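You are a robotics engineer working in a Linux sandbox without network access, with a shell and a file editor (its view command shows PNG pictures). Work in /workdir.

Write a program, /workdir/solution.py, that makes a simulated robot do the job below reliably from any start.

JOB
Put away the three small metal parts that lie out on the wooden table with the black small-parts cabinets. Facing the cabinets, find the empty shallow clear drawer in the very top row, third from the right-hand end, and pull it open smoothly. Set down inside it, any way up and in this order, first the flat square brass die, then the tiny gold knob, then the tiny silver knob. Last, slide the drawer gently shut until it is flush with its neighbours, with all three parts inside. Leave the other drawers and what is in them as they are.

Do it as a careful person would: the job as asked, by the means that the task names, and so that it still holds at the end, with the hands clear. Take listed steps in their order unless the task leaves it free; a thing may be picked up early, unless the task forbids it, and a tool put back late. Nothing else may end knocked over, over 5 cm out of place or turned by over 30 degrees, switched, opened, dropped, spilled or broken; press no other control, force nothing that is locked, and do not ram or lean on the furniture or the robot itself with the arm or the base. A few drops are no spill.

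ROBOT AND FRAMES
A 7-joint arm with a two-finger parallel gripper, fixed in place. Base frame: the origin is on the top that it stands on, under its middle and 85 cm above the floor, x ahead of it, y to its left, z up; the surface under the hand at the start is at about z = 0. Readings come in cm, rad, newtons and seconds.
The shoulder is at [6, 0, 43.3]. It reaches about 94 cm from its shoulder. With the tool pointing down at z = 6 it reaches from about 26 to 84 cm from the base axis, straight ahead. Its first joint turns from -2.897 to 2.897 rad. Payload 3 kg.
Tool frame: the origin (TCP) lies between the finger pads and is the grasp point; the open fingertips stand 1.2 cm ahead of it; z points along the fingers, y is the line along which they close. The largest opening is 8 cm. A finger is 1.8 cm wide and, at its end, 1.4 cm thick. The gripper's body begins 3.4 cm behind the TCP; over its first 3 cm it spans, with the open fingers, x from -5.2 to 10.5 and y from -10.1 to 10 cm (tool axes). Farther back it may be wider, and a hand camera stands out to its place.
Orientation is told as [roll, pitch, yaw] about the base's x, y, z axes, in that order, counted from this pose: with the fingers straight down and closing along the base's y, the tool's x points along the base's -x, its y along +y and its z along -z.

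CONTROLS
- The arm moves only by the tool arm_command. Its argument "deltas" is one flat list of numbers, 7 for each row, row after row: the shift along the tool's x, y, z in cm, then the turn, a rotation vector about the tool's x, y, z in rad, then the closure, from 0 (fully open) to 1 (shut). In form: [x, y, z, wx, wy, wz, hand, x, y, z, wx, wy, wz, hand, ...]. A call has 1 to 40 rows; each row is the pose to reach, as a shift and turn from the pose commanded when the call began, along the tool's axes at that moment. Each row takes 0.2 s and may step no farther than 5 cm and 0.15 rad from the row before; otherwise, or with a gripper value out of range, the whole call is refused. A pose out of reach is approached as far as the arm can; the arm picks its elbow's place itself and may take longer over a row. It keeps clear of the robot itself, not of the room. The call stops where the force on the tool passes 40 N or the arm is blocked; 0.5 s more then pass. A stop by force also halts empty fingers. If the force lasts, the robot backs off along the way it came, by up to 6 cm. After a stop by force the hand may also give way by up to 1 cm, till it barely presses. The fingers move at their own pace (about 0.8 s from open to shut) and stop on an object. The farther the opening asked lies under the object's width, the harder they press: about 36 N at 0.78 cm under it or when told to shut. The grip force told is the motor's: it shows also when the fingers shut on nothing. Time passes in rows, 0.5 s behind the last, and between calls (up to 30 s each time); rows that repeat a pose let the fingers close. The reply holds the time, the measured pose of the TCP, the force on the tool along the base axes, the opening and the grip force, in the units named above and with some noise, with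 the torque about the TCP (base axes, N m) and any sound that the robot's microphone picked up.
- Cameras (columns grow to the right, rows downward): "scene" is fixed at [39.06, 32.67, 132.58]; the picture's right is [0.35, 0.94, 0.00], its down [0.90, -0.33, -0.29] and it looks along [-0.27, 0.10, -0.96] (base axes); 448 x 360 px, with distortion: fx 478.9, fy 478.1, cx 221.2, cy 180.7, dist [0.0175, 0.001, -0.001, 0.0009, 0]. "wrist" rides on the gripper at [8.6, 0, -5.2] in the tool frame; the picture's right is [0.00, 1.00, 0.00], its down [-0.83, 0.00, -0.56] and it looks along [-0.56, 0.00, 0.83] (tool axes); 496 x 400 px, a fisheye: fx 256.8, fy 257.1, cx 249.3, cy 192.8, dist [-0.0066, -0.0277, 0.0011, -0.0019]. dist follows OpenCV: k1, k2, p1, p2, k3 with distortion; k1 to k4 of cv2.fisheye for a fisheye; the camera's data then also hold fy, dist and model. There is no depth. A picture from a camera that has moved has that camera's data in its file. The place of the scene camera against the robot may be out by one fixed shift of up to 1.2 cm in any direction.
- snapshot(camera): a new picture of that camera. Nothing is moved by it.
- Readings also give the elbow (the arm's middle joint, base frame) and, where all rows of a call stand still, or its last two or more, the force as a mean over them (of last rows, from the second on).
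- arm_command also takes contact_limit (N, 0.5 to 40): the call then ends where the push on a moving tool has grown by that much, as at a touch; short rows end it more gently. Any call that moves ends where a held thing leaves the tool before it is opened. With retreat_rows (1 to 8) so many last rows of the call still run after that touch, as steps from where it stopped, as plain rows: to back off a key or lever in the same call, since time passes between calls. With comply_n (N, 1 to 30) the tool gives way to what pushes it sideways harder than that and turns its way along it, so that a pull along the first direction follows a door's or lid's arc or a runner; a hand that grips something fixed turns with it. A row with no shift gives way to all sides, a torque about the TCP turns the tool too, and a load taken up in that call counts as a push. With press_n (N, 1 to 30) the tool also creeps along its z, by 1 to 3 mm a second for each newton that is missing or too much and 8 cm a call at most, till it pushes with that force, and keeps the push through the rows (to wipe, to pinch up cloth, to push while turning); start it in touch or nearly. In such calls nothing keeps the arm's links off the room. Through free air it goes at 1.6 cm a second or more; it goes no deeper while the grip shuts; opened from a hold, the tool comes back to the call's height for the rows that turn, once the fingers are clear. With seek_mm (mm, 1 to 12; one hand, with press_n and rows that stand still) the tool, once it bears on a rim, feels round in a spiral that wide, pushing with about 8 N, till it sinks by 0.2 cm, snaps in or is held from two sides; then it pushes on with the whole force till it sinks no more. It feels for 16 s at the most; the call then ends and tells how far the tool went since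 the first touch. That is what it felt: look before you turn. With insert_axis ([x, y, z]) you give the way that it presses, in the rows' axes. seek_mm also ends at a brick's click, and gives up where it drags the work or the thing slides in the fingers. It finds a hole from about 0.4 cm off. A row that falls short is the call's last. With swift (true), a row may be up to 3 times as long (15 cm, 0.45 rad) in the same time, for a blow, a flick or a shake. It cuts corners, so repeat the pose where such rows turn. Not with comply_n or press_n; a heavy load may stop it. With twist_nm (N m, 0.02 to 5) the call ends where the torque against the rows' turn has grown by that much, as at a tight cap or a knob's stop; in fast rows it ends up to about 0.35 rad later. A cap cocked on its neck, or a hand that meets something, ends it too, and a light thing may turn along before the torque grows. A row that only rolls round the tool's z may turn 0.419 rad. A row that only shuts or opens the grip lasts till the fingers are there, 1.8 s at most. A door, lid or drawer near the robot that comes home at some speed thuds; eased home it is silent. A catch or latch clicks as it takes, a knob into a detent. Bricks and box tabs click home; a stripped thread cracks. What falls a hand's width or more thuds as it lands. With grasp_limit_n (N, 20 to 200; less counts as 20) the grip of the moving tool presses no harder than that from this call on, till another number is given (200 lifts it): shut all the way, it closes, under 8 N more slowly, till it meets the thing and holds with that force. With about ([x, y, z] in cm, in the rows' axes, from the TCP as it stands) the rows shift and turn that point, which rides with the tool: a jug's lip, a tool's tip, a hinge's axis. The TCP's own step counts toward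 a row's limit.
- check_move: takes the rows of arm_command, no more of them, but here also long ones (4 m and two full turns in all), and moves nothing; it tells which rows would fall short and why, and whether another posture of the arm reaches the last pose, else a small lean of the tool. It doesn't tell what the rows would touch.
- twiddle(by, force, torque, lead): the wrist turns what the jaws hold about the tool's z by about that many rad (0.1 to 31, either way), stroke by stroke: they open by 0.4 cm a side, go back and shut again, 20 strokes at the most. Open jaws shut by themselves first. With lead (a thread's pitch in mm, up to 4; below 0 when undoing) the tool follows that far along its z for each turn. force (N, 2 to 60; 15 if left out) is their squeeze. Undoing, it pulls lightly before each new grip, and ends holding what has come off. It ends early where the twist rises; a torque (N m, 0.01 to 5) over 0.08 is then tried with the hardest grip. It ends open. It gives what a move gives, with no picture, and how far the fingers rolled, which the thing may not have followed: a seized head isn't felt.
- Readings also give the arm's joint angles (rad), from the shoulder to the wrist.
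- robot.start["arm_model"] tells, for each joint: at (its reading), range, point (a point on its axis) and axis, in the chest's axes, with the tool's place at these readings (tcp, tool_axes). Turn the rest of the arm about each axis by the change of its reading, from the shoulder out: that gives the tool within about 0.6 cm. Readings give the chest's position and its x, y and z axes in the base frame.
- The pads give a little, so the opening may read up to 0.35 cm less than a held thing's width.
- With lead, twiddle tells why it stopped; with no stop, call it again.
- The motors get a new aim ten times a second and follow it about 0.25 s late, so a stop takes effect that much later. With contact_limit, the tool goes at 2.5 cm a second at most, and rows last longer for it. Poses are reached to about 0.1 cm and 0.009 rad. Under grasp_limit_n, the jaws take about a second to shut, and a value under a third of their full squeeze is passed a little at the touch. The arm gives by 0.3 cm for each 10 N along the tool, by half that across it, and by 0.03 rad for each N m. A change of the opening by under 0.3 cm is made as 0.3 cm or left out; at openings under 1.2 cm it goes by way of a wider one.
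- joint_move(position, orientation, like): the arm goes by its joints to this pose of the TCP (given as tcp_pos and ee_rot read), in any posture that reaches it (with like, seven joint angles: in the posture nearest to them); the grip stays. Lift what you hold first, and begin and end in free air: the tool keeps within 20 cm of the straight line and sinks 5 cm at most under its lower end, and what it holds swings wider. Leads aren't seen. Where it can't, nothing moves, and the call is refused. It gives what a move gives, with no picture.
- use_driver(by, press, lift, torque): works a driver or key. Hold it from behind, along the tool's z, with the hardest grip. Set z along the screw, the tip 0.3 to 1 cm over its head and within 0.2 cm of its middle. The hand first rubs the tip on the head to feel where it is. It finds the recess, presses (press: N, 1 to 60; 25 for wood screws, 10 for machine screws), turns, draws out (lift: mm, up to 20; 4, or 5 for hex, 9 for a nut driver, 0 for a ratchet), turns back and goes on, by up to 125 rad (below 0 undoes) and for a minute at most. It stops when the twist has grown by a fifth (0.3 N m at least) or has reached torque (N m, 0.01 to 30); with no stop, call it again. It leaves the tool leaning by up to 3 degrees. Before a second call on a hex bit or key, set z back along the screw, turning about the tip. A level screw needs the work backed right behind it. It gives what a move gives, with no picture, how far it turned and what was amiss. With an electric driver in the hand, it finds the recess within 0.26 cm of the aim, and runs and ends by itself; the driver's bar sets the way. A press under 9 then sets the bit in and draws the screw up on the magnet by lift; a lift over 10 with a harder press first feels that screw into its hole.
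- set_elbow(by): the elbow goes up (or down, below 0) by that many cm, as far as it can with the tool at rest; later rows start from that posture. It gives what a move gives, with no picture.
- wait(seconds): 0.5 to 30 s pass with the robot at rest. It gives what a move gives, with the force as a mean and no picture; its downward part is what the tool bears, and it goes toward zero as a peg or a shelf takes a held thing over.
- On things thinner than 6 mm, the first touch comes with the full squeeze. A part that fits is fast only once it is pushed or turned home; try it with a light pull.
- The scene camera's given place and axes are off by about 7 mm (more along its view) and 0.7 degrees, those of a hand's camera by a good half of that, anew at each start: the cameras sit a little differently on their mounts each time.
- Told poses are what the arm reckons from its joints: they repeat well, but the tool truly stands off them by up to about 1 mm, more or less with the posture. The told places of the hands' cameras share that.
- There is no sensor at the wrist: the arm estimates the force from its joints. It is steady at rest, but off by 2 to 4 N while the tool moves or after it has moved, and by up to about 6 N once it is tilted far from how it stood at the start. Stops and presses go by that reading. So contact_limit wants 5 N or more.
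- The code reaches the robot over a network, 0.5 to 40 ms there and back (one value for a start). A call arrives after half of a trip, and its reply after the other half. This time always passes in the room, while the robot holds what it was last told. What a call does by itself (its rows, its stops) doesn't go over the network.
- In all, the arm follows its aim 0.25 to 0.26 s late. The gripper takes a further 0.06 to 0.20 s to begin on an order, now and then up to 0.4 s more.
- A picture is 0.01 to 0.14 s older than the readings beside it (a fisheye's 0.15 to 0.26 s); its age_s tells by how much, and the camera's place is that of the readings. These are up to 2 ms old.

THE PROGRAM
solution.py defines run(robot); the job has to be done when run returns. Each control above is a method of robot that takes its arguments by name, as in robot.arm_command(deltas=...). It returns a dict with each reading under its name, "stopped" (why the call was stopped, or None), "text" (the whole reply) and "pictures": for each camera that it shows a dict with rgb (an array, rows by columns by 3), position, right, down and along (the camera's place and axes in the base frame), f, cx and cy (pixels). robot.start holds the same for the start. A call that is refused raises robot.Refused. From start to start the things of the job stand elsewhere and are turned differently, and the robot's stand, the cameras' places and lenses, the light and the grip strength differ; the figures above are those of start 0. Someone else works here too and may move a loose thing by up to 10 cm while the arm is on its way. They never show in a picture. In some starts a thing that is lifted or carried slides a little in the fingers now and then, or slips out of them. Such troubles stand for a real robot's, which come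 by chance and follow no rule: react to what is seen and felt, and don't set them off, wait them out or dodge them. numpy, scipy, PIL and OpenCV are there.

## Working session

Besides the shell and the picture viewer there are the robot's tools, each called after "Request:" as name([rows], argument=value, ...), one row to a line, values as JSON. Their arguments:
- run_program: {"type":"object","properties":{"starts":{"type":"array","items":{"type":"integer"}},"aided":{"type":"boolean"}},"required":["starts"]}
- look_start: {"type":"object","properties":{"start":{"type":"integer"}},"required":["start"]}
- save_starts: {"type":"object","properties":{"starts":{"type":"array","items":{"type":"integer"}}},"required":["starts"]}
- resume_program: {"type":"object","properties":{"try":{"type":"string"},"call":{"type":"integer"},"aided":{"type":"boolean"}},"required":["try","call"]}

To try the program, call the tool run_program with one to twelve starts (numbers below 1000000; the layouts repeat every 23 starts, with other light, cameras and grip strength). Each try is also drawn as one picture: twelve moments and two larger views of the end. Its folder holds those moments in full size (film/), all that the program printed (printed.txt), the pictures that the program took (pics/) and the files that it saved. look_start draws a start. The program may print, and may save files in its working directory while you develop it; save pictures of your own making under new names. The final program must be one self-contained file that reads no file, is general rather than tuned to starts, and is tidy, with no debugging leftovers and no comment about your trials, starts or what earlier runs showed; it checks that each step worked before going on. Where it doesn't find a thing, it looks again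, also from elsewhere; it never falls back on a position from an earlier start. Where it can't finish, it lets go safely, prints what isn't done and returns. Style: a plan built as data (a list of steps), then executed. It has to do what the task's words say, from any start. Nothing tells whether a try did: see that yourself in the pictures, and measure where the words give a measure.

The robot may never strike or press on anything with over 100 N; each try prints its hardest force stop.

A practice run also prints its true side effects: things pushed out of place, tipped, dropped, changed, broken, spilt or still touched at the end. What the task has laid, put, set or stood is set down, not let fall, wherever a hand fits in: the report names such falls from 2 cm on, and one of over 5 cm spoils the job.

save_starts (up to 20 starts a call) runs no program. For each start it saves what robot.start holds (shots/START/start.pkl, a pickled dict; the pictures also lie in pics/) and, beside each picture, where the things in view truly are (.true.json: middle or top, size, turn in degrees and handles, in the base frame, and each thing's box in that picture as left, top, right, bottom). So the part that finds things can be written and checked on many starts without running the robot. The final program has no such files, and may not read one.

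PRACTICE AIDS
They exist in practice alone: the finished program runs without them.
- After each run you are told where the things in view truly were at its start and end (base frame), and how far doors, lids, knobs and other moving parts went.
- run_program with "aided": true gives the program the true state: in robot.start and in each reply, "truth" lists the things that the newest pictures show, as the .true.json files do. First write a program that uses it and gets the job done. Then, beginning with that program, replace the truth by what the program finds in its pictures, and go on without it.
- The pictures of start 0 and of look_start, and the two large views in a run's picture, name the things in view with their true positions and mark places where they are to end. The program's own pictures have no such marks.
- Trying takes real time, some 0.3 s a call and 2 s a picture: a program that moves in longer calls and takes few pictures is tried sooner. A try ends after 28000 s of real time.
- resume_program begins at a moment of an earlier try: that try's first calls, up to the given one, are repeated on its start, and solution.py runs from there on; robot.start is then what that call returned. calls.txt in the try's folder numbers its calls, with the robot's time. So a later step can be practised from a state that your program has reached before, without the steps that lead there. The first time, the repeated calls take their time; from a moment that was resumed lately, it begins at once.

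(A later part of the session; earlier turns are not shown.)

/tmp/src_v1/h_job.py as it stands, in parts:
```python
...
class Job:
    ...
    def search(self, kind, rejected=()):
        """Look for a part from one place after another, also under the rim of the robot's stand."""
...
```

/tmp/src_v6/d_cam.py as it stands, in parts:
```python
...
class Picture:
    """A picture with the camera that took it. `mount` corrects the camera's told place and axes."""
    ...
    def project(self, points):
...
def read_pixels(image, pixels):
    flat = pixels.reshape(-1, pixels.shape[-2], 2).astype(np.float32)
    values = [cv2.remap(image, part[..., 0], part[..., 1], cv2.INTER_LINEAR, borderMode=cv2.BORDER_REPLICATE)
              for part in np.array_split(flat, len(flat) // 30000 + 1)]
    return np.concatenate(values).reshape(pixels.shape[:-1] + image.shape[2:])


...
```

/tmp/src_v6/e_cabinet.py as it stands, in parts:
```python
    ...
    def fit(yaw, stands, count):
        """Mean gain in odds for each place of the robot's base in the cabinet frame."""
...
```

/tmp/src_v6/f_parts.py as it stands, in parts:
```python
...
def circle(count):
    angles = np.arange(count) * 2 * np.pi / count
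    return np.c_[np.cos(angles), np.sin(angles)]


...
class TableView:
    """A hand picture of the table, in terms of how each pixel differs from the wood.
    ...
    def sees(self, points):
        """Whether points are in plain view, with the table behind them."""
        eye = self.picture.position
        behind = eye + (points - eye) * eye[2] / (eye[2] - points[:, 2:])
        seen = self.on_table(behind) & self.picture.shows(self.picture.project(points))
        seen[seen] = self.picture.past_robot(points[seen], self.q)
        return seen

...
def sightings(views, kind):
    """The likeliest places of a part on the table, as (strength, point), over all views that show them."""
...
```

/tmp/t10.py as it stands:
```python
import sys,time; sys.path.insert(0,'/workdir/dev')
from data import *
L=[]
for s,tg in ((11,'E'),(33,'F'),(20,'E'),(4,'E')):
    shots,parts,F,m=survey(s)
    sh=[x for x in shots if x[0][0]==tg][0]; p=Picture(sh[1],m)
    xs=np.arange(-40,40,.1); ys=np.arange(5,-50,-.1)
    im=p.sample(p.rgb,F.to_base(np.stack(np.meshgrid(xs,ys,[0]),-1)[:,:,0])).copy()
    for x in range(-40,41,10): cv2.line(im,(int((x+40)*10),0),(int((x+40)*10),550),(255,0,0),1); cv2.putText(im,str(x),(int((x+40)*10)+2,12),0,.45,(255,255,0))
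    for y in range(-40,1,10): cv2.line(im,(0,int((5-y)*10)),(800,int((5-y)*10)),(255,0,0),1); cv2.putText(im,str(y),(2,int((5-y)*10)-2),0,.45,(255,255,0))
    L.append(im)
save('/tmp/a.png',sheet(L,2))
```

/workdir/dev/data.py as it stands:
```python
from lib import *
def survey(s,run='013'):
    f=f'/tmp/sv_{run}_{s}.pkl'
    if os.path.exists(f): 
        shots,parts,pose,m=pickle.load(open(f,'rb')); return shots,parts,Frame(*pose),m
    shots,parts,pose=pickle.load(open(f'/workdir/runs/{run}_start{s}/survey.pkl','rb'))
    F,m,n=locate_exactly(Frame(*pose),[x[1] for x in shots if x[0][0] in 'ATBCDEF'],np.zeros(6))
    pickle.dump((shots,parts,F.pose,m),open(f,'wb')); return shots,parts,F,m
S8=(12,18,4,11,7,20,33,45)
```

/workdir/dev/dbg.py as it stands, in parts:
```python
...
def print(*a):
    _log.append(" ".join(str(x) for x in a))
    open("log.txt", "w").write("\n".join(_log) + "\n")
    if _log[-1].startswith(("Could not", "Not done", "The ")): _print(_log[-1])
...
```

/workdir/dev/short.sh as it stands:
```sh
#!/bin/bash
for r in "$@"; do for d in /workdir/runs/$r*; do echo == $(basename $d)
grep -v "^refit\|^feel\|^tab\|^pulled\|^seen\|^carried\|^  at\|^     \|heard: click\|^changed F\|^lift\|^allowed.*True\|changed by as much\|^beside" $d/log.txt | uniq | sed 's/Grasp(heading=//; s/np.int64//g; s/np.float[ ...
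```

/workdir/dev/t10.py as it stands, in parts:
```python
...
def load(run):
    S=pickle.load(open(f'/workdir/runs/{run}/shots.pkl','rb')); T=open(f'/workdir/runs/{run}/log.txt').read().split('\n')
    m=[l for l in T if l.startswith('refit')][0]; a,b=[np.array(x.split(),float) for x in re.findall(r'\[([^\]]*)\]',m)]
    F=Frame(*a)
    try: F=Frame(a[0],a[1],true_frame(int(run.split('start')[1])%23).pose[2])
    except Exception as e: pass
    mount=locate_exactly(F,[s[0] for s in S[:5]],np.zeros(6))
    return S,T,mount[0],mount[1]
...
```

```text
truly, at the end (base frame, cm): third top second small parts cabinet drawer middle [25.2, 39.5, 54.9], slid to 0.0 (shut 0.0, open 12.5); lid knob middle [25.2, 35.2, 54.3], turned 129.0 degrees; third top left small parts cabinet drawer middle [15.5, 39.5, 54.9], slid to 0.0 (shut 0.0, open 12.5); third top third small parts cabinet drawer middle [34.9, 39.5, 54.9], slid to 0.0 (shut 0.0, open 12.5); third second second small parts cabinet drawer middle [25.2, 39.5, 47.6], slid to 0.0 (shut 0.0, open 12.5); third second left small parts cabinet drawer middle [15.5, 39.5, 47.6], slid to 0.0 (shut 0.0, open 12.5); third second third small parts cabinet drawer middle [34.9, 39.5, 47.6], slid to 0.0 (shut 0.0, open 12.5); third top right small parts cabinet drawer middle [44.6, 39.5, 54.9], slid to 0.0 (shut 0.0, open 12.5); third third second small parts cabinet drawer middle [25.2, 39.5, 40.3], slid to 0.0 (shut 0.0, open 12.5); third third left small parts cabinet drawer middle [15.5, 39.5, 40.3], slid to 0.0 (shut 0.0, open 12.5); third third third small parts cabinet drawer middle [34.9, 39.5, 40.3], slid to 0.0 (shut 0.0, open 12.5); third second right small parts cabinet drawer middle [44.6, 39.5, 47.6], slid to 0.0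 (shut 0.0, open 12.5); fourth top right small parts cabinet drawer middle [-0.4, 39.5, 54.9], slid to 0.0 (shut 0.0, open 12.5); third bottom second small parts cabinet drawer middle [25.2, 39.5, 33.0], slid to 0.0 (shut 0.0, open 12.5); third third right small parts cabinet drawer middle [44.6, 39.5, 40.3], slid to 0.0 (shut 0.0, open 12.5); fourth second right small parts cabinet drawer middle [-0.4, 39.5, 47.6], slid to 0.0 (shut 0.0, open 12.5)
truly, parts that move: third top second small parts cabinet drawer slides from 0 (shut) to 125 (open) mm: 0 at the start, 0 to 123.1 on the way, 0 at the end; third top third small parts cabinet drawer slides from 0 (shut) to 125 (open) mm: 0 at the start, 0 to 0 on the way, 0 at the end; third top right small parts cabinet drawer slides from 0 (shut) to 125 (open) mm: 0 at the start, 0 to 0 on the way, 0 at the end; third top left small parts cabinet drawer slides from 0 (shut) to 125 (open) mm: 0 at the start, 0 to 0 on the way, 0 at the end; third second third small parts cabinet drawer slides from 0 (shut) to 125 (open) mm: 0 at the start, 0 to 0 on the way, 0 at the end; third second second small parts cabinet drawer slides from 0 (shut) to 125 (open) mm: 0 at the start, 0 to 0 on the way, 0 at the end; third second right small parts cabinet drawer slides from 0 (shut) to 125 (open) mm: 0 at the start, 0 to 0 on the way, 0 at the end; third second left small parts cabinet drawer slides from 0 (shut) to 125 (open) mm: 0 at the start, 0 to 0 on the way, 0 at the end
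The three parts are in the drawer, and it is shut.

start 320: the program ran to its end; ended at 240 s after 136 calls; force stops 0; side effects: none; picture: runs/054_start320/film.png
truly, at the start (base frame, cm): third top second small parts cabinet drawer middle [0.5, 56.3, 54.9], slid to 0.0 (shut 0.0, open 12.5); brass die middle [18.6, 29.5, 0.6], turned -51.0 degrees; third top second small parts cabinet drawer inside top [0.3, 56.4, 53.2], turned 45.0 degrees; lid knob middle [32.8, 42.3, 1.1], turned 178.0 degrees; lid knob middle [33.6, 37.6, 1.1], turned -93.0 degrees
truly, at the end (base frame, cm): third top second small parts cabinet drawer middle [0.5, 56.3, 54.9], slid to 0.0 (shut 0.0, open 12.5); third top left small parts cabinet drawer middle [-6.4, 49.5, 54.9], slid to 0.0 (shut 0.0, open 12.5); third top third small parts cabinet drawer middle [7.3, 63.2, 54.9], slid to 0.0 (shut 0.0, open 12.5); lid knob middle [-6.5, 49.6, 54.3], turned -135.0 degrees; third second second small parts cabinet drawer middle [0.5, 56.3, 47.6], slid to 0.0 (shut 0.0, open 12.5); third second left small parts cabinet drawer middle [-6.4, 49.5, 47.6], slid to 0.0 (shut 0.0, open 12.5); third second third small parts cabinet drawer middle [7.3, 63.2, 47.6], slid to 0.0 (shut 0.0, open 12.5); third top right small parts cabinet drawer middle [14.2, 70.0, 54.9], slid to 0.0 (shut 0.0, open 12.5); third third second small parts cabinet drawer middle [0.5, 56.3, 40.3], slid to 0.0 (shut 0.0, open 12.5); third third left small parts cabinet drawer middle [-6.4, 49.5, 40.3], slid to 0.0 (shut 0.0, open 12.5); third third third small parts cabinet drawer middle [7.3, 63.2, 40.3], slid to 0.0 (shut 0.0, open 12.5); third second right small parts cabinet drawer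 middle [14.2, 70.0, 47.6], slid to 0.0 (shut 0.0, open 12.5); fourth top right small parts cabinet drawer middle [-17.6, 38.2, 54.9], slid to 0.0 (shut 0.0, open 12.5); steel stud middle [-17.8, 38.3, 53.8], turned -135.0 degrees; third third right small parts cabinet drawer middle [14.2, 70.0, 40.3], slid to 0.0 (shut 0.0, open 12.5); third bottom second small parts cabinet drawer middle [0.5, 56.3, 33.0], slid to 0.0 (shut 0.0, open 12.5)
truly, parts that move: third top second small parts cabinet drawer slides from 0 (shut) to 125 (open) mm: 0 at the start, 0 to 123.2 on the way, 0 at the end; third top third small parts cabinet drawer slides from 0 (shut) to 125 (open) mm: 0 at the start, 0 to 0 on the way, 0 at the end; third second third small parts cabinet drawer slides from 0 (shut) to 125 (open) mm: 0 at the start, 0 to 0 on the way, 0 at the end; third top right small parts cabinet drawer slides from 0 (shut) to 125 (open) mm: 0 at the start, 0 to 0 on the way, 0 at the end; third second second small parts cabinet drawer slides from 0 (shut) to 125 (open) mm: 0 at the start, 0 to 0 on the way, 0 at the end; third second right small parts cabinet drawer slides from 0 (shut) to 125 (open) mm: 0 at the start, 0 to 0 on the way, 0 at the end; third third third small parts cabinet drawer slides from 0 (shut) to 125 (open) mm: 0 at the start, 0 to 0 on the way, 0 at the end; third top left small parts cabinet drawer slides from 0 (shut) to 125 (open) mm: 0 at the start, 0 to 0 on the way, 0 at the end
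The three parts are in the drawer, and it is shut.

start 321: the program ran to its end; ended at 222 s after 118 calls; force stops 0; side effects: none; picture: runs/054_start321/film.png
truly, at the start (base frame, cm): third top second small parts cabinet drawer middle [35.2, 39.5, 54.9], slid to 0.0 (shut 0.0, open 12.5); brass die middle [29.6, 7.8, 0.6], turned -137.0 degrees; lid knob middle [38.5, 7.9, 1.1], turned -44.0 degrees; lid knob middle [23.3, 8.2, 1.1], turned 159.0 degrees; third top left small parts cabinet drawer middle [25.5, 39.5, 54.9], slid to 0.0 (shut 0.0, open 12.5); fourth top right small parts cabinet drawer middle [9.6, 39.5, 54.9], slid to 0.0 (shut 0.0, open 12.5); third second left small parts cabinet drawer middle [25.5, 39.5, 47.6], slid to 0.0 (shut 0.0, open 12.5); third top third small parts cabinet drawer middle [44.9, 39.5, 54.9], slid to 0.0 (shut 0.0, open 12.5); third second second small parts cabinet drawer middle [35.2, 39.5, 47.6], slid to 0.0 (shut 0.0, open 12.5); fourth second right small parts cabinet drawer middle [9.6, 39.5, 47.6], slid to 0.0 (shut 0.0, open 12.5); third second third small parts cabinet drawer middle [44.9, 39.5, 47.6], slid to 0.0 (shut 0.0, open 12.5); third third left small parts cabinet drawer middle [25.5, 39.5, 40.3], slid to 0.0 (shut 0.0, open 12.5); fourth top third small parts cabinet drawer middle [-0.1, 39.5, 54.9], slid to 0.0 (shut 0.0, open 12.5); third third second small parts cabinet drawer middle [35.2, 39.5, 40.3], slid to 0.0 (shut 0.0, open 12.5); third top right small parts cabinet drawer middle [54.6, 39.5, 54.9], slid to 0.0 (shut 0.0, open 12.5); fourth third right small parts cabinet drawer middle [9.6, 39.5, 40.3], slid to 0.0 (shut 0.0, open 12.5)
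truly, at the end (base frame, cm): third top second small parts cabinet drawer middle [35.2, 39.5, 54.9], slid to 0.0 (shut 0.0, open 12.5); lid knob middle [35.3, 34.6, 54.3], turned 28.0 degrees; third top left small parts cabinet drawer middle [25.5, 39.5, 54.9], slid to 0.0 (shut 0.0, open 12.5); third top third small parts cabinet drawer middle [44.9, 39.5, 54.9], slid to 0.0 (shut 0.0, open 12.5); third second second small parts cabinet drawer middle [35.2, 39.5, 47.6], slid to 0.0 (shut 0.0, open 12.5); third second left small parts cabinet drawer middle [25.5, 39.5, 47.6], slid to 0.0 (shut 0.0, open 12.5); third second third small parts cabinet drawer middle [44.9, 39.5, 47.6], slid to 0.0 (shut 0.0, open 12.5); third top right small parts cabinet drawer middle [54.6, 39.5, 54.9], slid to 0.0 (shut 0.0, open 12.5); third third second small parts cabinet drawer middle [35.2, 39.5, 40.3], slid to 0.0 (shut 0.0, open 12.5); third third left small parts cabinet drawer middle [25.5, 39.5, 40.3], slid to 0.0 (shut 0.0, open 12.5); third third third small parts cabinet drawer middle [44.9, 39.5, 40.3], slid to 0.0 (shut 0.0, open 12.5); third second right small parts cabinet drawer middle [54.6, 39.5, 47.6], slid to 0.0 (shut 0.0, open 12.5); fourth top right small parts cabinet drawer middle [9.6, 39.5, 54.9], slid to 0.0 (shut 0.0, open 12.5); fourth second right small parts cabinet drawer middle [9.6, 39.5, 47.6], slid to 0.0 (shut 0.0, open 12.5); third third right small parts cabinet drawer middle [54.6, 39.5, 40.3], slid to 0.0 (shut 0.0, open 12.5); third bottom second small parts cabinet drawer middle [35.2, 39.5, 33.0], slid to 0.0 (shut 0.0, open 12.5)
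truly, parts that move: third top second small parts cabinet drawer slides from 0 (shut) to 125 (open) mm: 0 at the start, 0 to 123.8 on the way, 0 at the end; third top left small parts cabinet drawer slides from 0 (shut) to 125 (open) mm: 0 at the start, 0 to 0 on the way, 0 at the end; fourth top right small parts cabinet drawer slides from 0 (shut) to 125 (open) mm: 0 at the start, 0 to 0 on the way, 0 at the end; third second left small parts cabinet drawer slides from 0 (shut) to 125 (open) mm: 0 at the start, 0 to 0 on the way, 0 at the end; third top third small parts cabinet drawer slides from 0 (shut) to 125 (open) mm: 0 at the start, 0 to 0 on the way, 0 at the end; third second second small parts cabinet drawer slides from 0 (shut) to 125 (open) mm: 0 at the start, 0 to 0 on the way, 0 at the end; fourth second right small parts cabinet drawer slides from 0 (shut) to 125 (open) mm: 0 at the start, 0 to 0 on the way, 0 at the end; third second third small parts cabinet drawer slides from 0 (shut) to 125 (open) mm: 0 at the start, 0 to 0 on the way, 0 at the end
The three parts are in the drawer, and it is shut.
```

```bash
cd /workdir && dev/short.sh 054_start311 | head -60; echo; dev/short.sh 054_start341 | head -70; echo;  dev/short.sh 054_start306 | head -70
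```

```text
== 054_start311
rough [ 32.4 -29.86 4.7 ]
rough [ 32.38 -30.2 4.7 ]
rough [ 32.5 -30.15 4.71]
rough [ 32.42 -29.9 4.71]
rough [ 32.42 -29.8 4.71]
mismatch [-1.94 -0.77 0.61 2.07 0.41 1.73 -1.41] [ 0.11 0.05 -0.05 0.01 -0.06 -0.03 0.06]
close 119 tilt=33 rise=0 'die' [ 8.64 -40.22 0.6 ] 29 0.90
grip 3.97 None
lowered [-0.04 -0.03 0.31] 3.97 None
mismatch [-1.82 -0.72 0.55 2.08 0.36 1.7 -1.35] [ 0.11 0.04 -0.06 0.01 -0.05 -0.02 0.05]
changed 19.39
close 96.40 tilt=33 rise=0 'gold' [ -0.19 -21.69 1.45] None 0.94
grip 1.36 None
 ! 146.3 the held thing left the tool; [ -2.36 -40.55 20.8 ] 0.0
 ~ 146.3 ['heard: thud']
mismatch [-1.85 -0.01 0.08 2.19 0.22 1.07 -0.35] [ 0.03 0.2 -0.05 0.26 -0.19 -0.24 0.09]
 ~ 147.8 ['heard: thud thud']
dropped at [ -2.36 -40.35 20.55]
mismatch [-1.82 -0.72 0.55 2.08 0.36 1.7 -1.35] [ 0.11 0.04 -0.06 0.01 -0.06 -0.02 0.05]
changed 0.0
found 2 'gold' [ -2.58 -12.22 0.75] 343 0.64
found 1 'gold' [ -3.8 -12.08 0.75] 340 0.65
close 90 tilt=54 skew=-10 rise=0 None
Could not put the gold knob into the drawer: the gold knob is nowhere in sight.
found 1 'gold' [ -3.79 -12.04 0.75] 340 0.65
found 2 'gold' [ -3.85 -12.04 0.75] 340 0.65
close 90 tilt=54 skew=-10 rise=0 None
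found 2 'gold' [ 3.07 -11.96 0.75] 203 0.62
found 1 'gold' [ 2.04 -12.34 0.75] 14 0.62
close 102.04 tilt=33 rise=0 'silver' [ 10.73 -21.82 1.45] None 0.66
grip 1.43 None
lowered [ 0.01 0.01 -0.02] 1.43 None
found 1 'gold' [ 3.17 -11.99 0.75] 203 0.63
Could not put the gold knob into the drawer: the gold knob lies out of the hand's reach.
Not done: put the gold knob into the drawer; put the silver knob into the drawer; slide the drawer shut.

== 054_start341
rough [29.69 31.74 -0. ]
rough [29.7 31.74 6.28]
rough [29.95 31.88 6.29]
rough [30.47 31.9 0.02]
rough [30.48 31.81 0.02]
found 1 'gold' [11.13 -7.92 1.45] None 0.66
close 120.04 tilt=74 rise=0.45 None
found 1 'gold' [11.09 -7.86 1.45] None 0.68
found 1 'gold' [11.04 -7.84 1.45] None 0.67
close 120.04 tilt=74 reach=0.7 rise=0.25 'gold' [11.04 -7.84 1.45] None 0.67
allowed 0.72 False
close 120.04 tilt=74 reach=0.7 rise=0.45 'gold' [11.04 -7.84 1.45] None 0.67
allowed 0.84 False
Could not make sure that the gold knob is within reach: the gold knob is nowhere in sight.
found 2 'gold' [11.07 -7.98 1.45] None 0.67
found 1 'gold' [11.12 -7.96 1.45] None 0.67
close 120.04 tilt=74 reach=0.7 rise=0.45 None
found 1 'gold' [11.16 -7.94 1.45] None 0.70
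mismatch [-0.51 0.07 0.56 2.77 0.07 1.16 -0.01] [ 0.13 -0.01 -0.12 -0. 0.01 -0. -0.01]
found faintly 'gold' [11.13 -8.04 1.45] None 0.65
close 120.04 tilt=74 reach=0.7 rise=0.45 'gold' [11.13 -8.04 1.45] None 0.65
grip 1.41 None
lowered [ 0.04 -0. 0.02] 1.41 None
found 1 'gold' [38.26 1.93 0.75] 83 0.75
close 190 tilt=33 rise=0 'die' [28.89 -1.09 0.6 ] 10 0.89
grip 3.98 None
lowered [-0.05 -0.01 0.17] 3.98 None
changed 19.11
close -154.06 tilt=0 rise=0 'gold' [38.27 1.97 1.45] None 0.77
grip 1.43 None
lowered [-0.02 -0.04 -0.07] 1.36 None
changed 2.56
close 499.24 tilt=0 rise=0 'silver' [30.85 -8.2 1.45] None 0.64
grip 1.42 None
 ! 355.1 the held thing left the tool; [54.5 23.17 44.53] 0.0
 ~ 355.1 ['heard: thud thud']
mismatch [ 0.16 -0.3 0.18 2.34 0.9 0.83 -1.21] [-0.01 0.11 0.01 0.05 0.12 -0.13 0.03]
dropped at [54.55 22.98 43.98]
changed 0.0
found 1 'silver' [16.73 0.46 1.45] None 0.55
found 1 'silver' [18.64 1.22 0.75] 226 0.59
close 180 tilt=54 rise=0 'silver' [18.88 1.25 0.75] 217 0.60
grip 0.0 None
refused it found no way there; nothing moved
found 1 'silver' [16.61 0.45 0.75] 71 0.62
found 1 'silver' [16.65 0.44 0.75] 80 0.68
close 180 tilt=56 rise=0 'silver' [16.72 0.53 0.75] 80 0.74
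grip 1.86 None
 ! 420.8 stopped in row 4: the held thing left the tool; [18.4 0.53 2.12] 0.0
dropped at [30.13 0.54 6.46]
found 1 'silver' [19.35 -2.66 0.75] 294 0.64
close 564 tilt=48 rise=0 'silver' [19.36 -2.51 0.75] 303 0.58
grip 2.09 None
lowered [-0.1 0.01 0.03] 2.08 None
changed 2.92
The three parts are in the drawer and it is shut.

== 054_start306
rough [29.71 32.58 6.27]
rough [29.48 32.56 6.28]
rough [29.87 32.53 6.29]
rough [30.01 32.43 0.01]
rough [29.98 32.45 6.29]
found 1 'gold' [10.87 -8.34 1.45] None 0.72
close 480.00 tilt=74 rise=0.45 'gold' [10.91 -8.22 1.45] None 0.75
allowed 0.85 False
close 480.00 tilt=74 reach=0.7 rise=0.45 'gold' [10.92 -8.26 1.45] None 0.77
grip 1.43 None
lowered [ 0. -0. 0.06] 1.43 None
found 1 'gold' [30.18 1.42 1.45] None 0.74
found 1 'silver' [16.02 3.91 1.45] None 0.67
close 180 tilt=54 skew=15 rise=0 'silver' [15.96 4.02 1.45] None 0.67
grip 0.0 None
found 1 'silver' [15.66 -2.22 0.75] 212 0.68
found 1 'silver' [15.65 -2.23 0.75] 212 0.67
close 156 tilt=33 rise=0 'die' [36.85 8.76 0.6 ] 66 0.89
grip 3.98 None
lowered [-0.01 0.04 0.04] 3.98 None
found 1 'die' [37.74 5.84 0.6 ] 45 0.84
close 135 tilt=50 rise=0 'die' [37.72 5.87 0.6 ] 45 0.87
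grip 3.98 None
lowered [-0.04 -0.01 0.02] 3.98 None
found 1 'die' [37.8 5.94 2. ] -1 0.79
close 269 tilt=0 reach=2.34 rise=0 'die' [37.83 5.9 2. ] -1 0.68
grip 3.98 None
lowered [ 0.05 -0.01 0.68] 3.98 None
found 1 'die' [37.67 6.08 0.6 ] 43 0.78
found 1 'silver' [15.59 -2.4 0.75] 206 0.67
close 133 tilt=50 rise=0 'die' [37.69 6.06 0.6 ] 43 0.82
grip 3.98 None
lowered [-0.01 0. 0.03] 3.98 None
found 1 'die' [37.73 5.94 2. ] 134 0.78
close 224 tilt=0 reach=2.34 rise=0 'die' [37.72 5.92 2. ] 135 0.74
grip 3.98 None
lowered [ 0.04 -0.01 0.71] 3.98 None
found 1 'die' [38.06 6.14 0.6 ] 45 0.84
found 1 'silver' [15.66 -2.47 0.75] 206 0.64
close -154.08 tilt=0 rise=0 'gold' [30.23 1.4 1.45] None 0.76
grip 1.43 None
lowered [-0.06 -0.04 -0. ] 1.43 None
found 1 'silver' [15.72 -2.3 0.75] 206 0.67
close 135 tilt=50 rise=0 'die' [38.05 6.17 0.6 ] 45 0.85
grip 3.98 None
lowered [-0.06 -0.03 0.03] 3.98 None
found 1 'die' [37.68 1.86 2. ] 0 0.82
close 270 tilt=0 reach=2.34 rise=0 'die' [37.73 1.81 2. ] 2 0.71
grip 3.98 None
rake [15.72 -2.3 0.75] 206 [17.91 -2.3 3.28]
lowered [ 0.01 -0.03 0.06] 3.98 None
found 1 'die' [37.75 1.94 0.6 ] 42 0.81
found 1 'silver' [17.88 -2.71 0.75] 177 0.61
close 222 tilt=33 rise=0 'die' [37.76 1.89 0.6 ] 42 0.83
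grip 3.98 None
lowered [ 0.06 -0.08 -0.04] 3.98 None
changed 18.91
mismatch [-0.64 -0.03 0.52 2.34 -1.87 0.2 -2.02] [ 0.25 0. -0.24 0. 0. 0. -0.02]
found 1 'gold' [29.88 13.92 1.45] None 0.71
close 120.23 tilt=0 rise=0 'gold' [29.86 13.98 1.45] None 0.81
grip 1.4 None
lowered [-0.04 -0.01 -0.05] 1.4 None
changed 2.38
close 177 tilt=48 rise=0 'silver' [17.86 -2.53 0.75] 177 0.58
grip 1.38 None
lowered [-0.06 -0.04 0.03] 1.38 None
changed 3.82
The three parts are in the drawer and it is shut.
```

View /workdir/runs/054_start311/film.png

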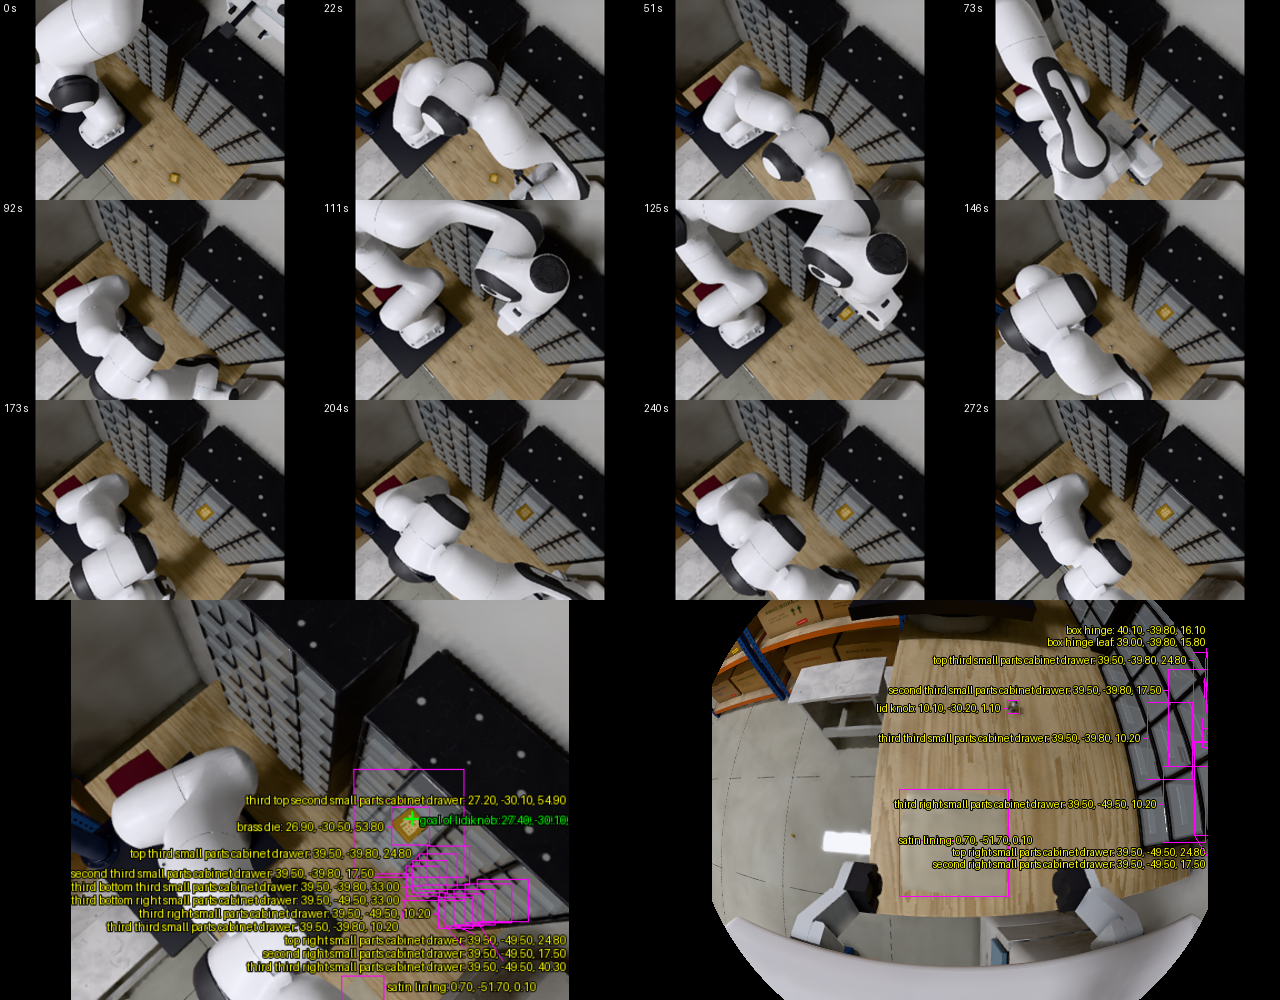

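```bash
cd /workdir && cat > dev/slips.py <<'E'
import glob,re
n={'die':0,'gold':0,'silver':0}; rows=[]
ok=[]
for f in sorted(glob.glob('/workdir/runs/*/log.txt')):
    L=open(f).read().split('\n'); kind=None; grip=None; tilt=None; lie=None
    for i,l in enumerate(L):
        if l.startswith('close') and 'kind=' in l:
            kind=re.search(r"kind='(\w+)'",l).group(1); m=re.search(r'tilt=(\d+)',l); tilt=m and m.group(1); lie='angle=None' not in l
        if l.startswith('grip') and kind:
            grip=float(l.split()[1]); 
            if grip>0.5: n[kind]+=1; ok.append((kind,tilt,lie,grip))
        if l.startswith('dropped at') and kind:
            w=[x for x in L[max(0,i-8):i] if x.startswith('lift')]
            rows.append((f.split('/')[-2],kind,tilt,lie,grip,w[-1][:10] if w else '',l[11:]))
print(n)
for r in rows:
    if r[1]!='die': print(*r)
print('die drops',sum(r[1]=='die' for r in rows))
import collections
c=collections.Counter((t,lie,round(g*20)/20) for k,t,lie,g in ok if k!='die')
for k in sorted(c,key=str): print(k,c[k],end='; ')
E
python3 dev/slips.py
```

```text
{'die': 210, 'gold': 87, 'silver': 85}
026_start7 silver 54 False 1.41 lift 0.0 s [25.91  4.24  5.05]
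027_start20 silver 0 False 1.4 lift 0.0 s [53.99 11.84  8.94]
028_start2 silver 48 False 1.41 lift 0.0 N [22.61 11.51  8.33]
028_start2 silver 33 False 1.34 lift 1.34  [37.34 22.51 64.8 ]
045_start209 gold 0 False 1.43 lift 1.43  [48.39 20.2  29.32]
054_start311 gold 33 False 1.36 lift 1.36  [ -2.36 -40.35  20.55]
054_start314 silver 0 False 1.4 lift 0.0 s [25.2  38.24  7.49]
054_start317 gold 0 False 1.41 lift 0.0 N [31.27  4.43  8.94]
054_start341 silver 0 False 1.42 lift 1.42  [54.55 22.98 43.98]
054_start341 silver 56 True 1.86 lift 0.0 N [30.13  0.54  6.46]
die drops 37
('0', False, 1.35) 25; ('0', False, 1.4) 58; ('0', False, 1.45) 17; ('0', False, 3.8) 1; ('0', True, 1.4) 2; ('0', True, 1.45) 1; ('0', True, 2.05) 2; ('0', True, 2.1) 2; ('18', False, 1.4) 8; ('18', False, 1.45) 2; ('33', False, 1.35) 9; ('33', False, 1.4) 4; ('33', False, 1.45) 4; ('48', False, 1.3) 2; ('48', False, 1.35) 1; ('48', False, 1.4) 8; ('48', False, 1.45) 2; ('48', False, 1.5) 1; ('48', True, 1.35) 4; ('48', True, 1.4) 2; ('48', True, 2.1) 1; ('51', False, 1.35) 1; ('54', False, 1.3) 1; ('54', False, 1.35) 3; ('54', False, 1.4) 1; ('56', False, 1.35) 5; ('56', True, 1.85) 1; ('74', False, 1.4) 2; ('74', False, 1.45) 2; 
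```

```bash
cd /workdir && python3 - <<'E'
import pickle
for run in ('054_start341','054_start306'):
    S=pickle.load(open(f'runs/{run}/shots.pkl','rb')); L=open(f'runs/{run}/log.txt').read().split('\n')
    for i,s in enumerate(S[:36]):
        print(run[-3:],i,[round(v) for v in s[0]['position']], L[s[3]][:60] if s[3]<len(L) else '')
E
cat dev/show.py
```

```text
341 0 [44, 10, 55] rough [29.69 31.74 -0.  ]
341 1 [44, 8, 40] rough [29.7  31.74  6.28]
341 2 [42, 15, 38] rough [29.95 31.88  6.29]
341 3 [38, 5, 36] rough [30.47 31.9   0.02]
341 4 [51, 0, 30] rough [30.48 31.81  0.02]
341 5 [35, -8, 19] found 1 Part(kind='gold', centre=array([11.13, -7.92,  1.45]
341 6 [19, -22, 16] close Grasp(heading=np.float64(120.04886029258037), tilt=74,
341 7 [35, -8, 19] found 1 Part(kind='gold', centre=array([11.09, -7.86,  1.45]
341 8 [35, -8, 19] found 1 Part(kind='gold', centre=array([11.04, -7.84,  1.45]
341 9 [19, -22, 16] close Grasp(heading=np.float64(120.04886029258037), tilt=74,
341 10 [19, -22, 16] close Grasp(heading=np.float64(120.04886029258037), tilt=74,
341 11 [35, -8, 19] Could not make sure that the gold knob is within reach: the 
341 12 [38, 5, 36] Could not make sure that the gold knob is within reach: the 
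341 13 [50, 0, 30] Could not make sure that the gold knob is within reach: the 
341 14 [33, 12, 19] Could not make sure that the gold knob is within reach: the 
341 15 [34, -5, 19] Could not make sure that the gold knob is within reach: the 
341 16 [2, -34, 19] Could not make sure that the gold knob is within reach: the 
341 17 [44, -6, 34] Could not make sure that the gold knob is within reach: the 
341 18 [24, 2, 30] Could not make sure that the gold knob is within reach: the 
341 19 [14, 16, 34] Could not make sure that the gold knob is within reach: the 
341 20 [42, 15, 38] Could not make sure that the gold knob is within reach: the 
341 21 [38, 5, 36] found 2 Part(kind='gold', centre=array([11.07, -7.98,  1.45]
341 22 [50, 0, 30] found 2 Part(kind='gold', centre=array([11.07, -7.98,  1.45]
341 23 [35, -8, 19] found 1 Part(kind='gold', centre=array([11.12, -7.96,  1.45]
341 24 [19, -22, 16] close Grasp(heading=np.float64(120.04886029258037), tilt=74,
341 25 [35, -8, 19] found 1 Part(kind='gold', centre=array([11.16, -7.94,  1.45]
341 26 [35, -8, 19] mismatch [-0.51  0.07  0.56  2.77  0.07  1.16 -0.01] [ 0.13 
341 27 [38, 5, 36] mismatch [-0.51  0.07  0.56  2.77  0.07  1.16 -0.01] [ 0.13 
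341 28 [50, 0, 30] mismatch [-0.51  0.07  0.56  2.77  0.07  1.16 -0.01] [ 0.13 
341 29 [33, 12, 19] mismatch [-0.51  0.07  0.56  2.77  0.07  1.16 -0.01] [ 0.13 
341 30 [34, -5, 19] mismatch [-0.51  0.07  0.56  2.77  0.07  1.16 -0.01] [ 0.13 
341 31 [2, -34, 19] mismatch [-0.51  0.07  0.56  2.77  0.07  1.16 -0.01] [ 0.13 
341 32 [44, -6, 34] mismatch [-0.51  0.07  0.56  2.77  0.07  1.16 -0.01] [ 0.13 
341 33 [24, 2, 30] found faintly Part(kind='gold', centre=array([11.13, -8.04, 
341 34 [14, 16, 34] found faintly Part(kind='gold', centre=array([11.13, -8.04, 
341 35 [42, 15, 38] found faintly Part(kind='gold', centre=array([11.13, -8.04, 
306 0 [43, 10, 55] rough [29.71 32.58  6.27]
306 1 [43, 8, 40] rough [29.48 32.56  6.28]
306 2 [41, 16, 38] rough [29.87 32.53  6.29]
306 3 [38, 5, 36] rough [30.01 32.43  0.01]
306 4 [50, 1, 30] rough [29.98 32.45  6.29]
306 5 [35, -8, 19] found 1 Part(kind='gold', centre=array([10.87, -8.34,  1.45]
306 6 [19, -22, 16] close Grasp(heading=np.float64(480.0063878330507), tilt=74, 
306 7 [19, -22, 16] close Grasp(heading=np.float64(480.0063878330507), tilt=74, 
306 8 [30, 2, 28] found 1 Part(kind='gold', centre=array([30.18,  1.42,  1.45]
306 9 [38, 5, 36] found 1 Part(kind='silver', centre=array([16.02,  3.91,  1.4
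306 10 [28, 5, 17] close Grasp(heading=180, tilt=54, skew=15, reach=0.5, rise=0
306 11 [38, 5, 36] found 1 Part(kind='silver', centre=array([15.66, -2.22,  0.7
306 12 [38, 5, 36] found 1 Part(kind='silver', centre=array([15.65, -2.23,  0.7
306 13 [37, 8, 18] beside Part(kind='gold', centre=array([30.27,  1.45,  1.45])
306 14 [38, 6, 28] found 1 Part(kind='die', centre=array([37.74,  5.84,  0.6 ])
306 15 [41, 2, 18] beside Part(kind='gold', centre=array([30.24,  1.41,  1.45])
306 16 [38, 6, 28] found 1 Part(kind='die', centre=array([37.8 ,  5.94,  2.  ])
306 17 [37, -3, 17] beside Part(kind='gold', centre=array([30.24,  1.38,  1.45])
306 18 [38, 6, 28] found 1 Part(kind='die', centre=array([37.67,  6.08,  0.6 ])
306 19 [38, 5, 36] found 1 Part(kind='silver', centre=array([15.59, -2.4 ,  0.7
306 20 [41, 2, 18] beside Part(kind='gold', centre=array([30.26,  1.41,  1.45])
306 21 [38, 6, 28] found 1 Part(kind='die', centre=array([37.73,  5.94,  2.  ])
306 22 [31, 0, 17] beside Part(kind='gold', centre=array([30.27,  1.45,  1.45])
306 23 [38, 6, 28] found 1 Part(kind='die', centre=array([38.06,  6.14,  0.6 ])
306 24 [38, 5, 36] found 1 Part(kind='silver', centre=array([15.66, -2.47,  0.7
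306 25 [22, -3, 14] beside Part(kind='die', centre=array([38.09,  6.21,  0.6 ]),
306 26 [38, 5, 36] found 1 Part(kind='silver', centre=array([15.72, -2.3 ,  0.7
306 27 [42, 2, 18] close Grasp(heading=np.int64(135), tilt=50, skew=0, reach=0.
306 28 [38, 2, 28] found 1 Part(kind='die', centre=array([37.68,  1.86,  2.  ])
306 29 [37, -7, 17] close Grasp(heading=np.int64(270), tilt=0, skew=0, reach=2.3
306 30 [38, 2, 28] found 1 Part(kind='die', centre=array([37.75,  1.94,  0.6 ])
306 31 [38, 5, 36] found 1 Part(kind='silver', centre=array([17.88, -2.71,  0.7
306 32 [30, 28, 71] refit [29.94 31.96  6.28] [-0.36  0.16  0.59  0.    0.    0.
306 33 [30, 18, 69] changed False
306 34 [38, 2, 18] close Grasp(heading=np.int64(222), tilt=33, skew=0, reach=0.
306 35 [30, 18, 69] changed 18.91
import sys; sys.path.insert(0,'/workdir/dev')
from lib import *
run=sys.argv[1]; S=pickle.load(open(f'/workdir/runs/{run}/shots.pkl','rb'))
idx=eval(sys.argv[2]) if len(sys.argv)>2 else range(len(S))
L=[]
for i in idx:
    im=S[i][0]['rgb'].copy(); cv2.putText(im,str(i%len(S)),(5,20),0,0.7,(255,255,0),2); L.append(im)
save('/tmp/s.png',sheet(L,int(sys.argv[3]) if len(sys.argv)>3 else 3)); print(len(S))
```

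```bash
cd /workdir && python3 dev/show.py 054_start341 "[5,6,11,15,16,24]" 3; cat > dev/t29.py <<'E'
from t10 import *
run='054_start341'; S,T,F,m=load(run); pt=np.array([11.1,-7.95,1.45])
for i in (5,6,7,9,11,15,16,22,23,24,25,26,30,31):
    v=TableView(Picture(S[i][0],m),S[i][1],F)
    s=[(round(a,2),b) for a,b in sightings([v],'gold')]
    near=[x for x in s if np.linalg.norm(x[1]-pt)<2]
    p=v.fit('gold',pt,[v],False)
    scale = v.picture.focal[0] / np.linalg.norm(p.centre - v.picture.position)
    rings = np.vstack([0.15 * circle(4), 0.35 * circle(10), 0.55 * circle(16)])
    yellow, light = read_pixels(v.looks, v.picture.project(p.centre) + scale * rings).T
    print(i,v.sees(pt[None]),near[:1],'top',s[0][0],p.centre,round(p.score,2),'golden',round(np.median(yellow[light.argsort()[-10:]]),2), v.picture.project(pt))
E
cd dev && python3 t29.py
```

```text
55
5 [ True] [(np.float64(1.09), array([11.85, -8.08,  1.45]))] top 1.3 [11.14 -7.92  1.45] 0.67 golden 1.32 [242.03  82.76]
6 [False] [] top 0.81 [11.06 -7.88  1.45] 0.54 golden 1.11 [243.5  159.55]
7 [ True] [(np.float64(1.11), array([11.85, -8.08,  1.45]))] top 1.3 [11.08 -7.86  1.45] 0.68 golden 1.17 [242.6   82.79]
9 [False] [] top 0.82 [11.08 -7.88  1.45] 0.54 golden 1.04 [244.41 157.61]
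11 [ True] [(np.float64(1.03), array([11.85, -8.08,  1.45]))] top 1.3 [11.13 -7.91  1.45] 0.64 golden 1.2 [242.49  83.66]
15 [ True] [(np.float64(1.02), array([11.85, -7.78,  1.45]))] top 1.03 [11.02 -7.82  1.45] 0.61 golden 1.16 [215.35  89.95]
16 [ True] [(np.float64(0.45), array([11.25, -7.78,  1.45]))] top 0.67 [11.06 -7.86  1.45] 0.54 golden 0.8 [323.27  76.62]
22 [ True] [(np.float64(0.66), array([11.85, -7.78,  1.45]))] top 0.66 [11.09 -7.98  1.45] 0.67 golden 0.85 [188.52  26.39]
23 [ True] [(np.float64(1.05), array([11.55, -8.08,  1.45]))] top 1.3 [11.12 -7.95  1.45] 0.68 golden 1.19 [243.66  83.38]
24 [False] [] top 0.66 [11.09 -7.89  1.45] 0.55 golden 1.13 [244.57 157.23]
25 [ True] [(np.float64(1.07), array([11.85, -8.08,  1.45]))] top 1.3 [11.17 -7.93  1.45] 0.7 golden 1.18 [243.68  82.93]
26 [ True] [(np.float64(1.07), array([11.85, -8.08,  1.45]))] top 1.3 [10.99 -7.91  1.45] 0.65 golden 1.21 [243.09  82.98]
30 [ True] [(np.float64(1.06), array([11.25, -7.78,  1.45]))] top 1.06 [11.   -7.81  1.45] 0.63 golden 1.16 [215.61  90.26]
31 [ True] [(np.float64(0.41), array([11.25, -7.78,  1.45]))] top 0.64 [11.13 -7.86  1.45] 0.51 golden 0.79 [323.01  77.82]
```

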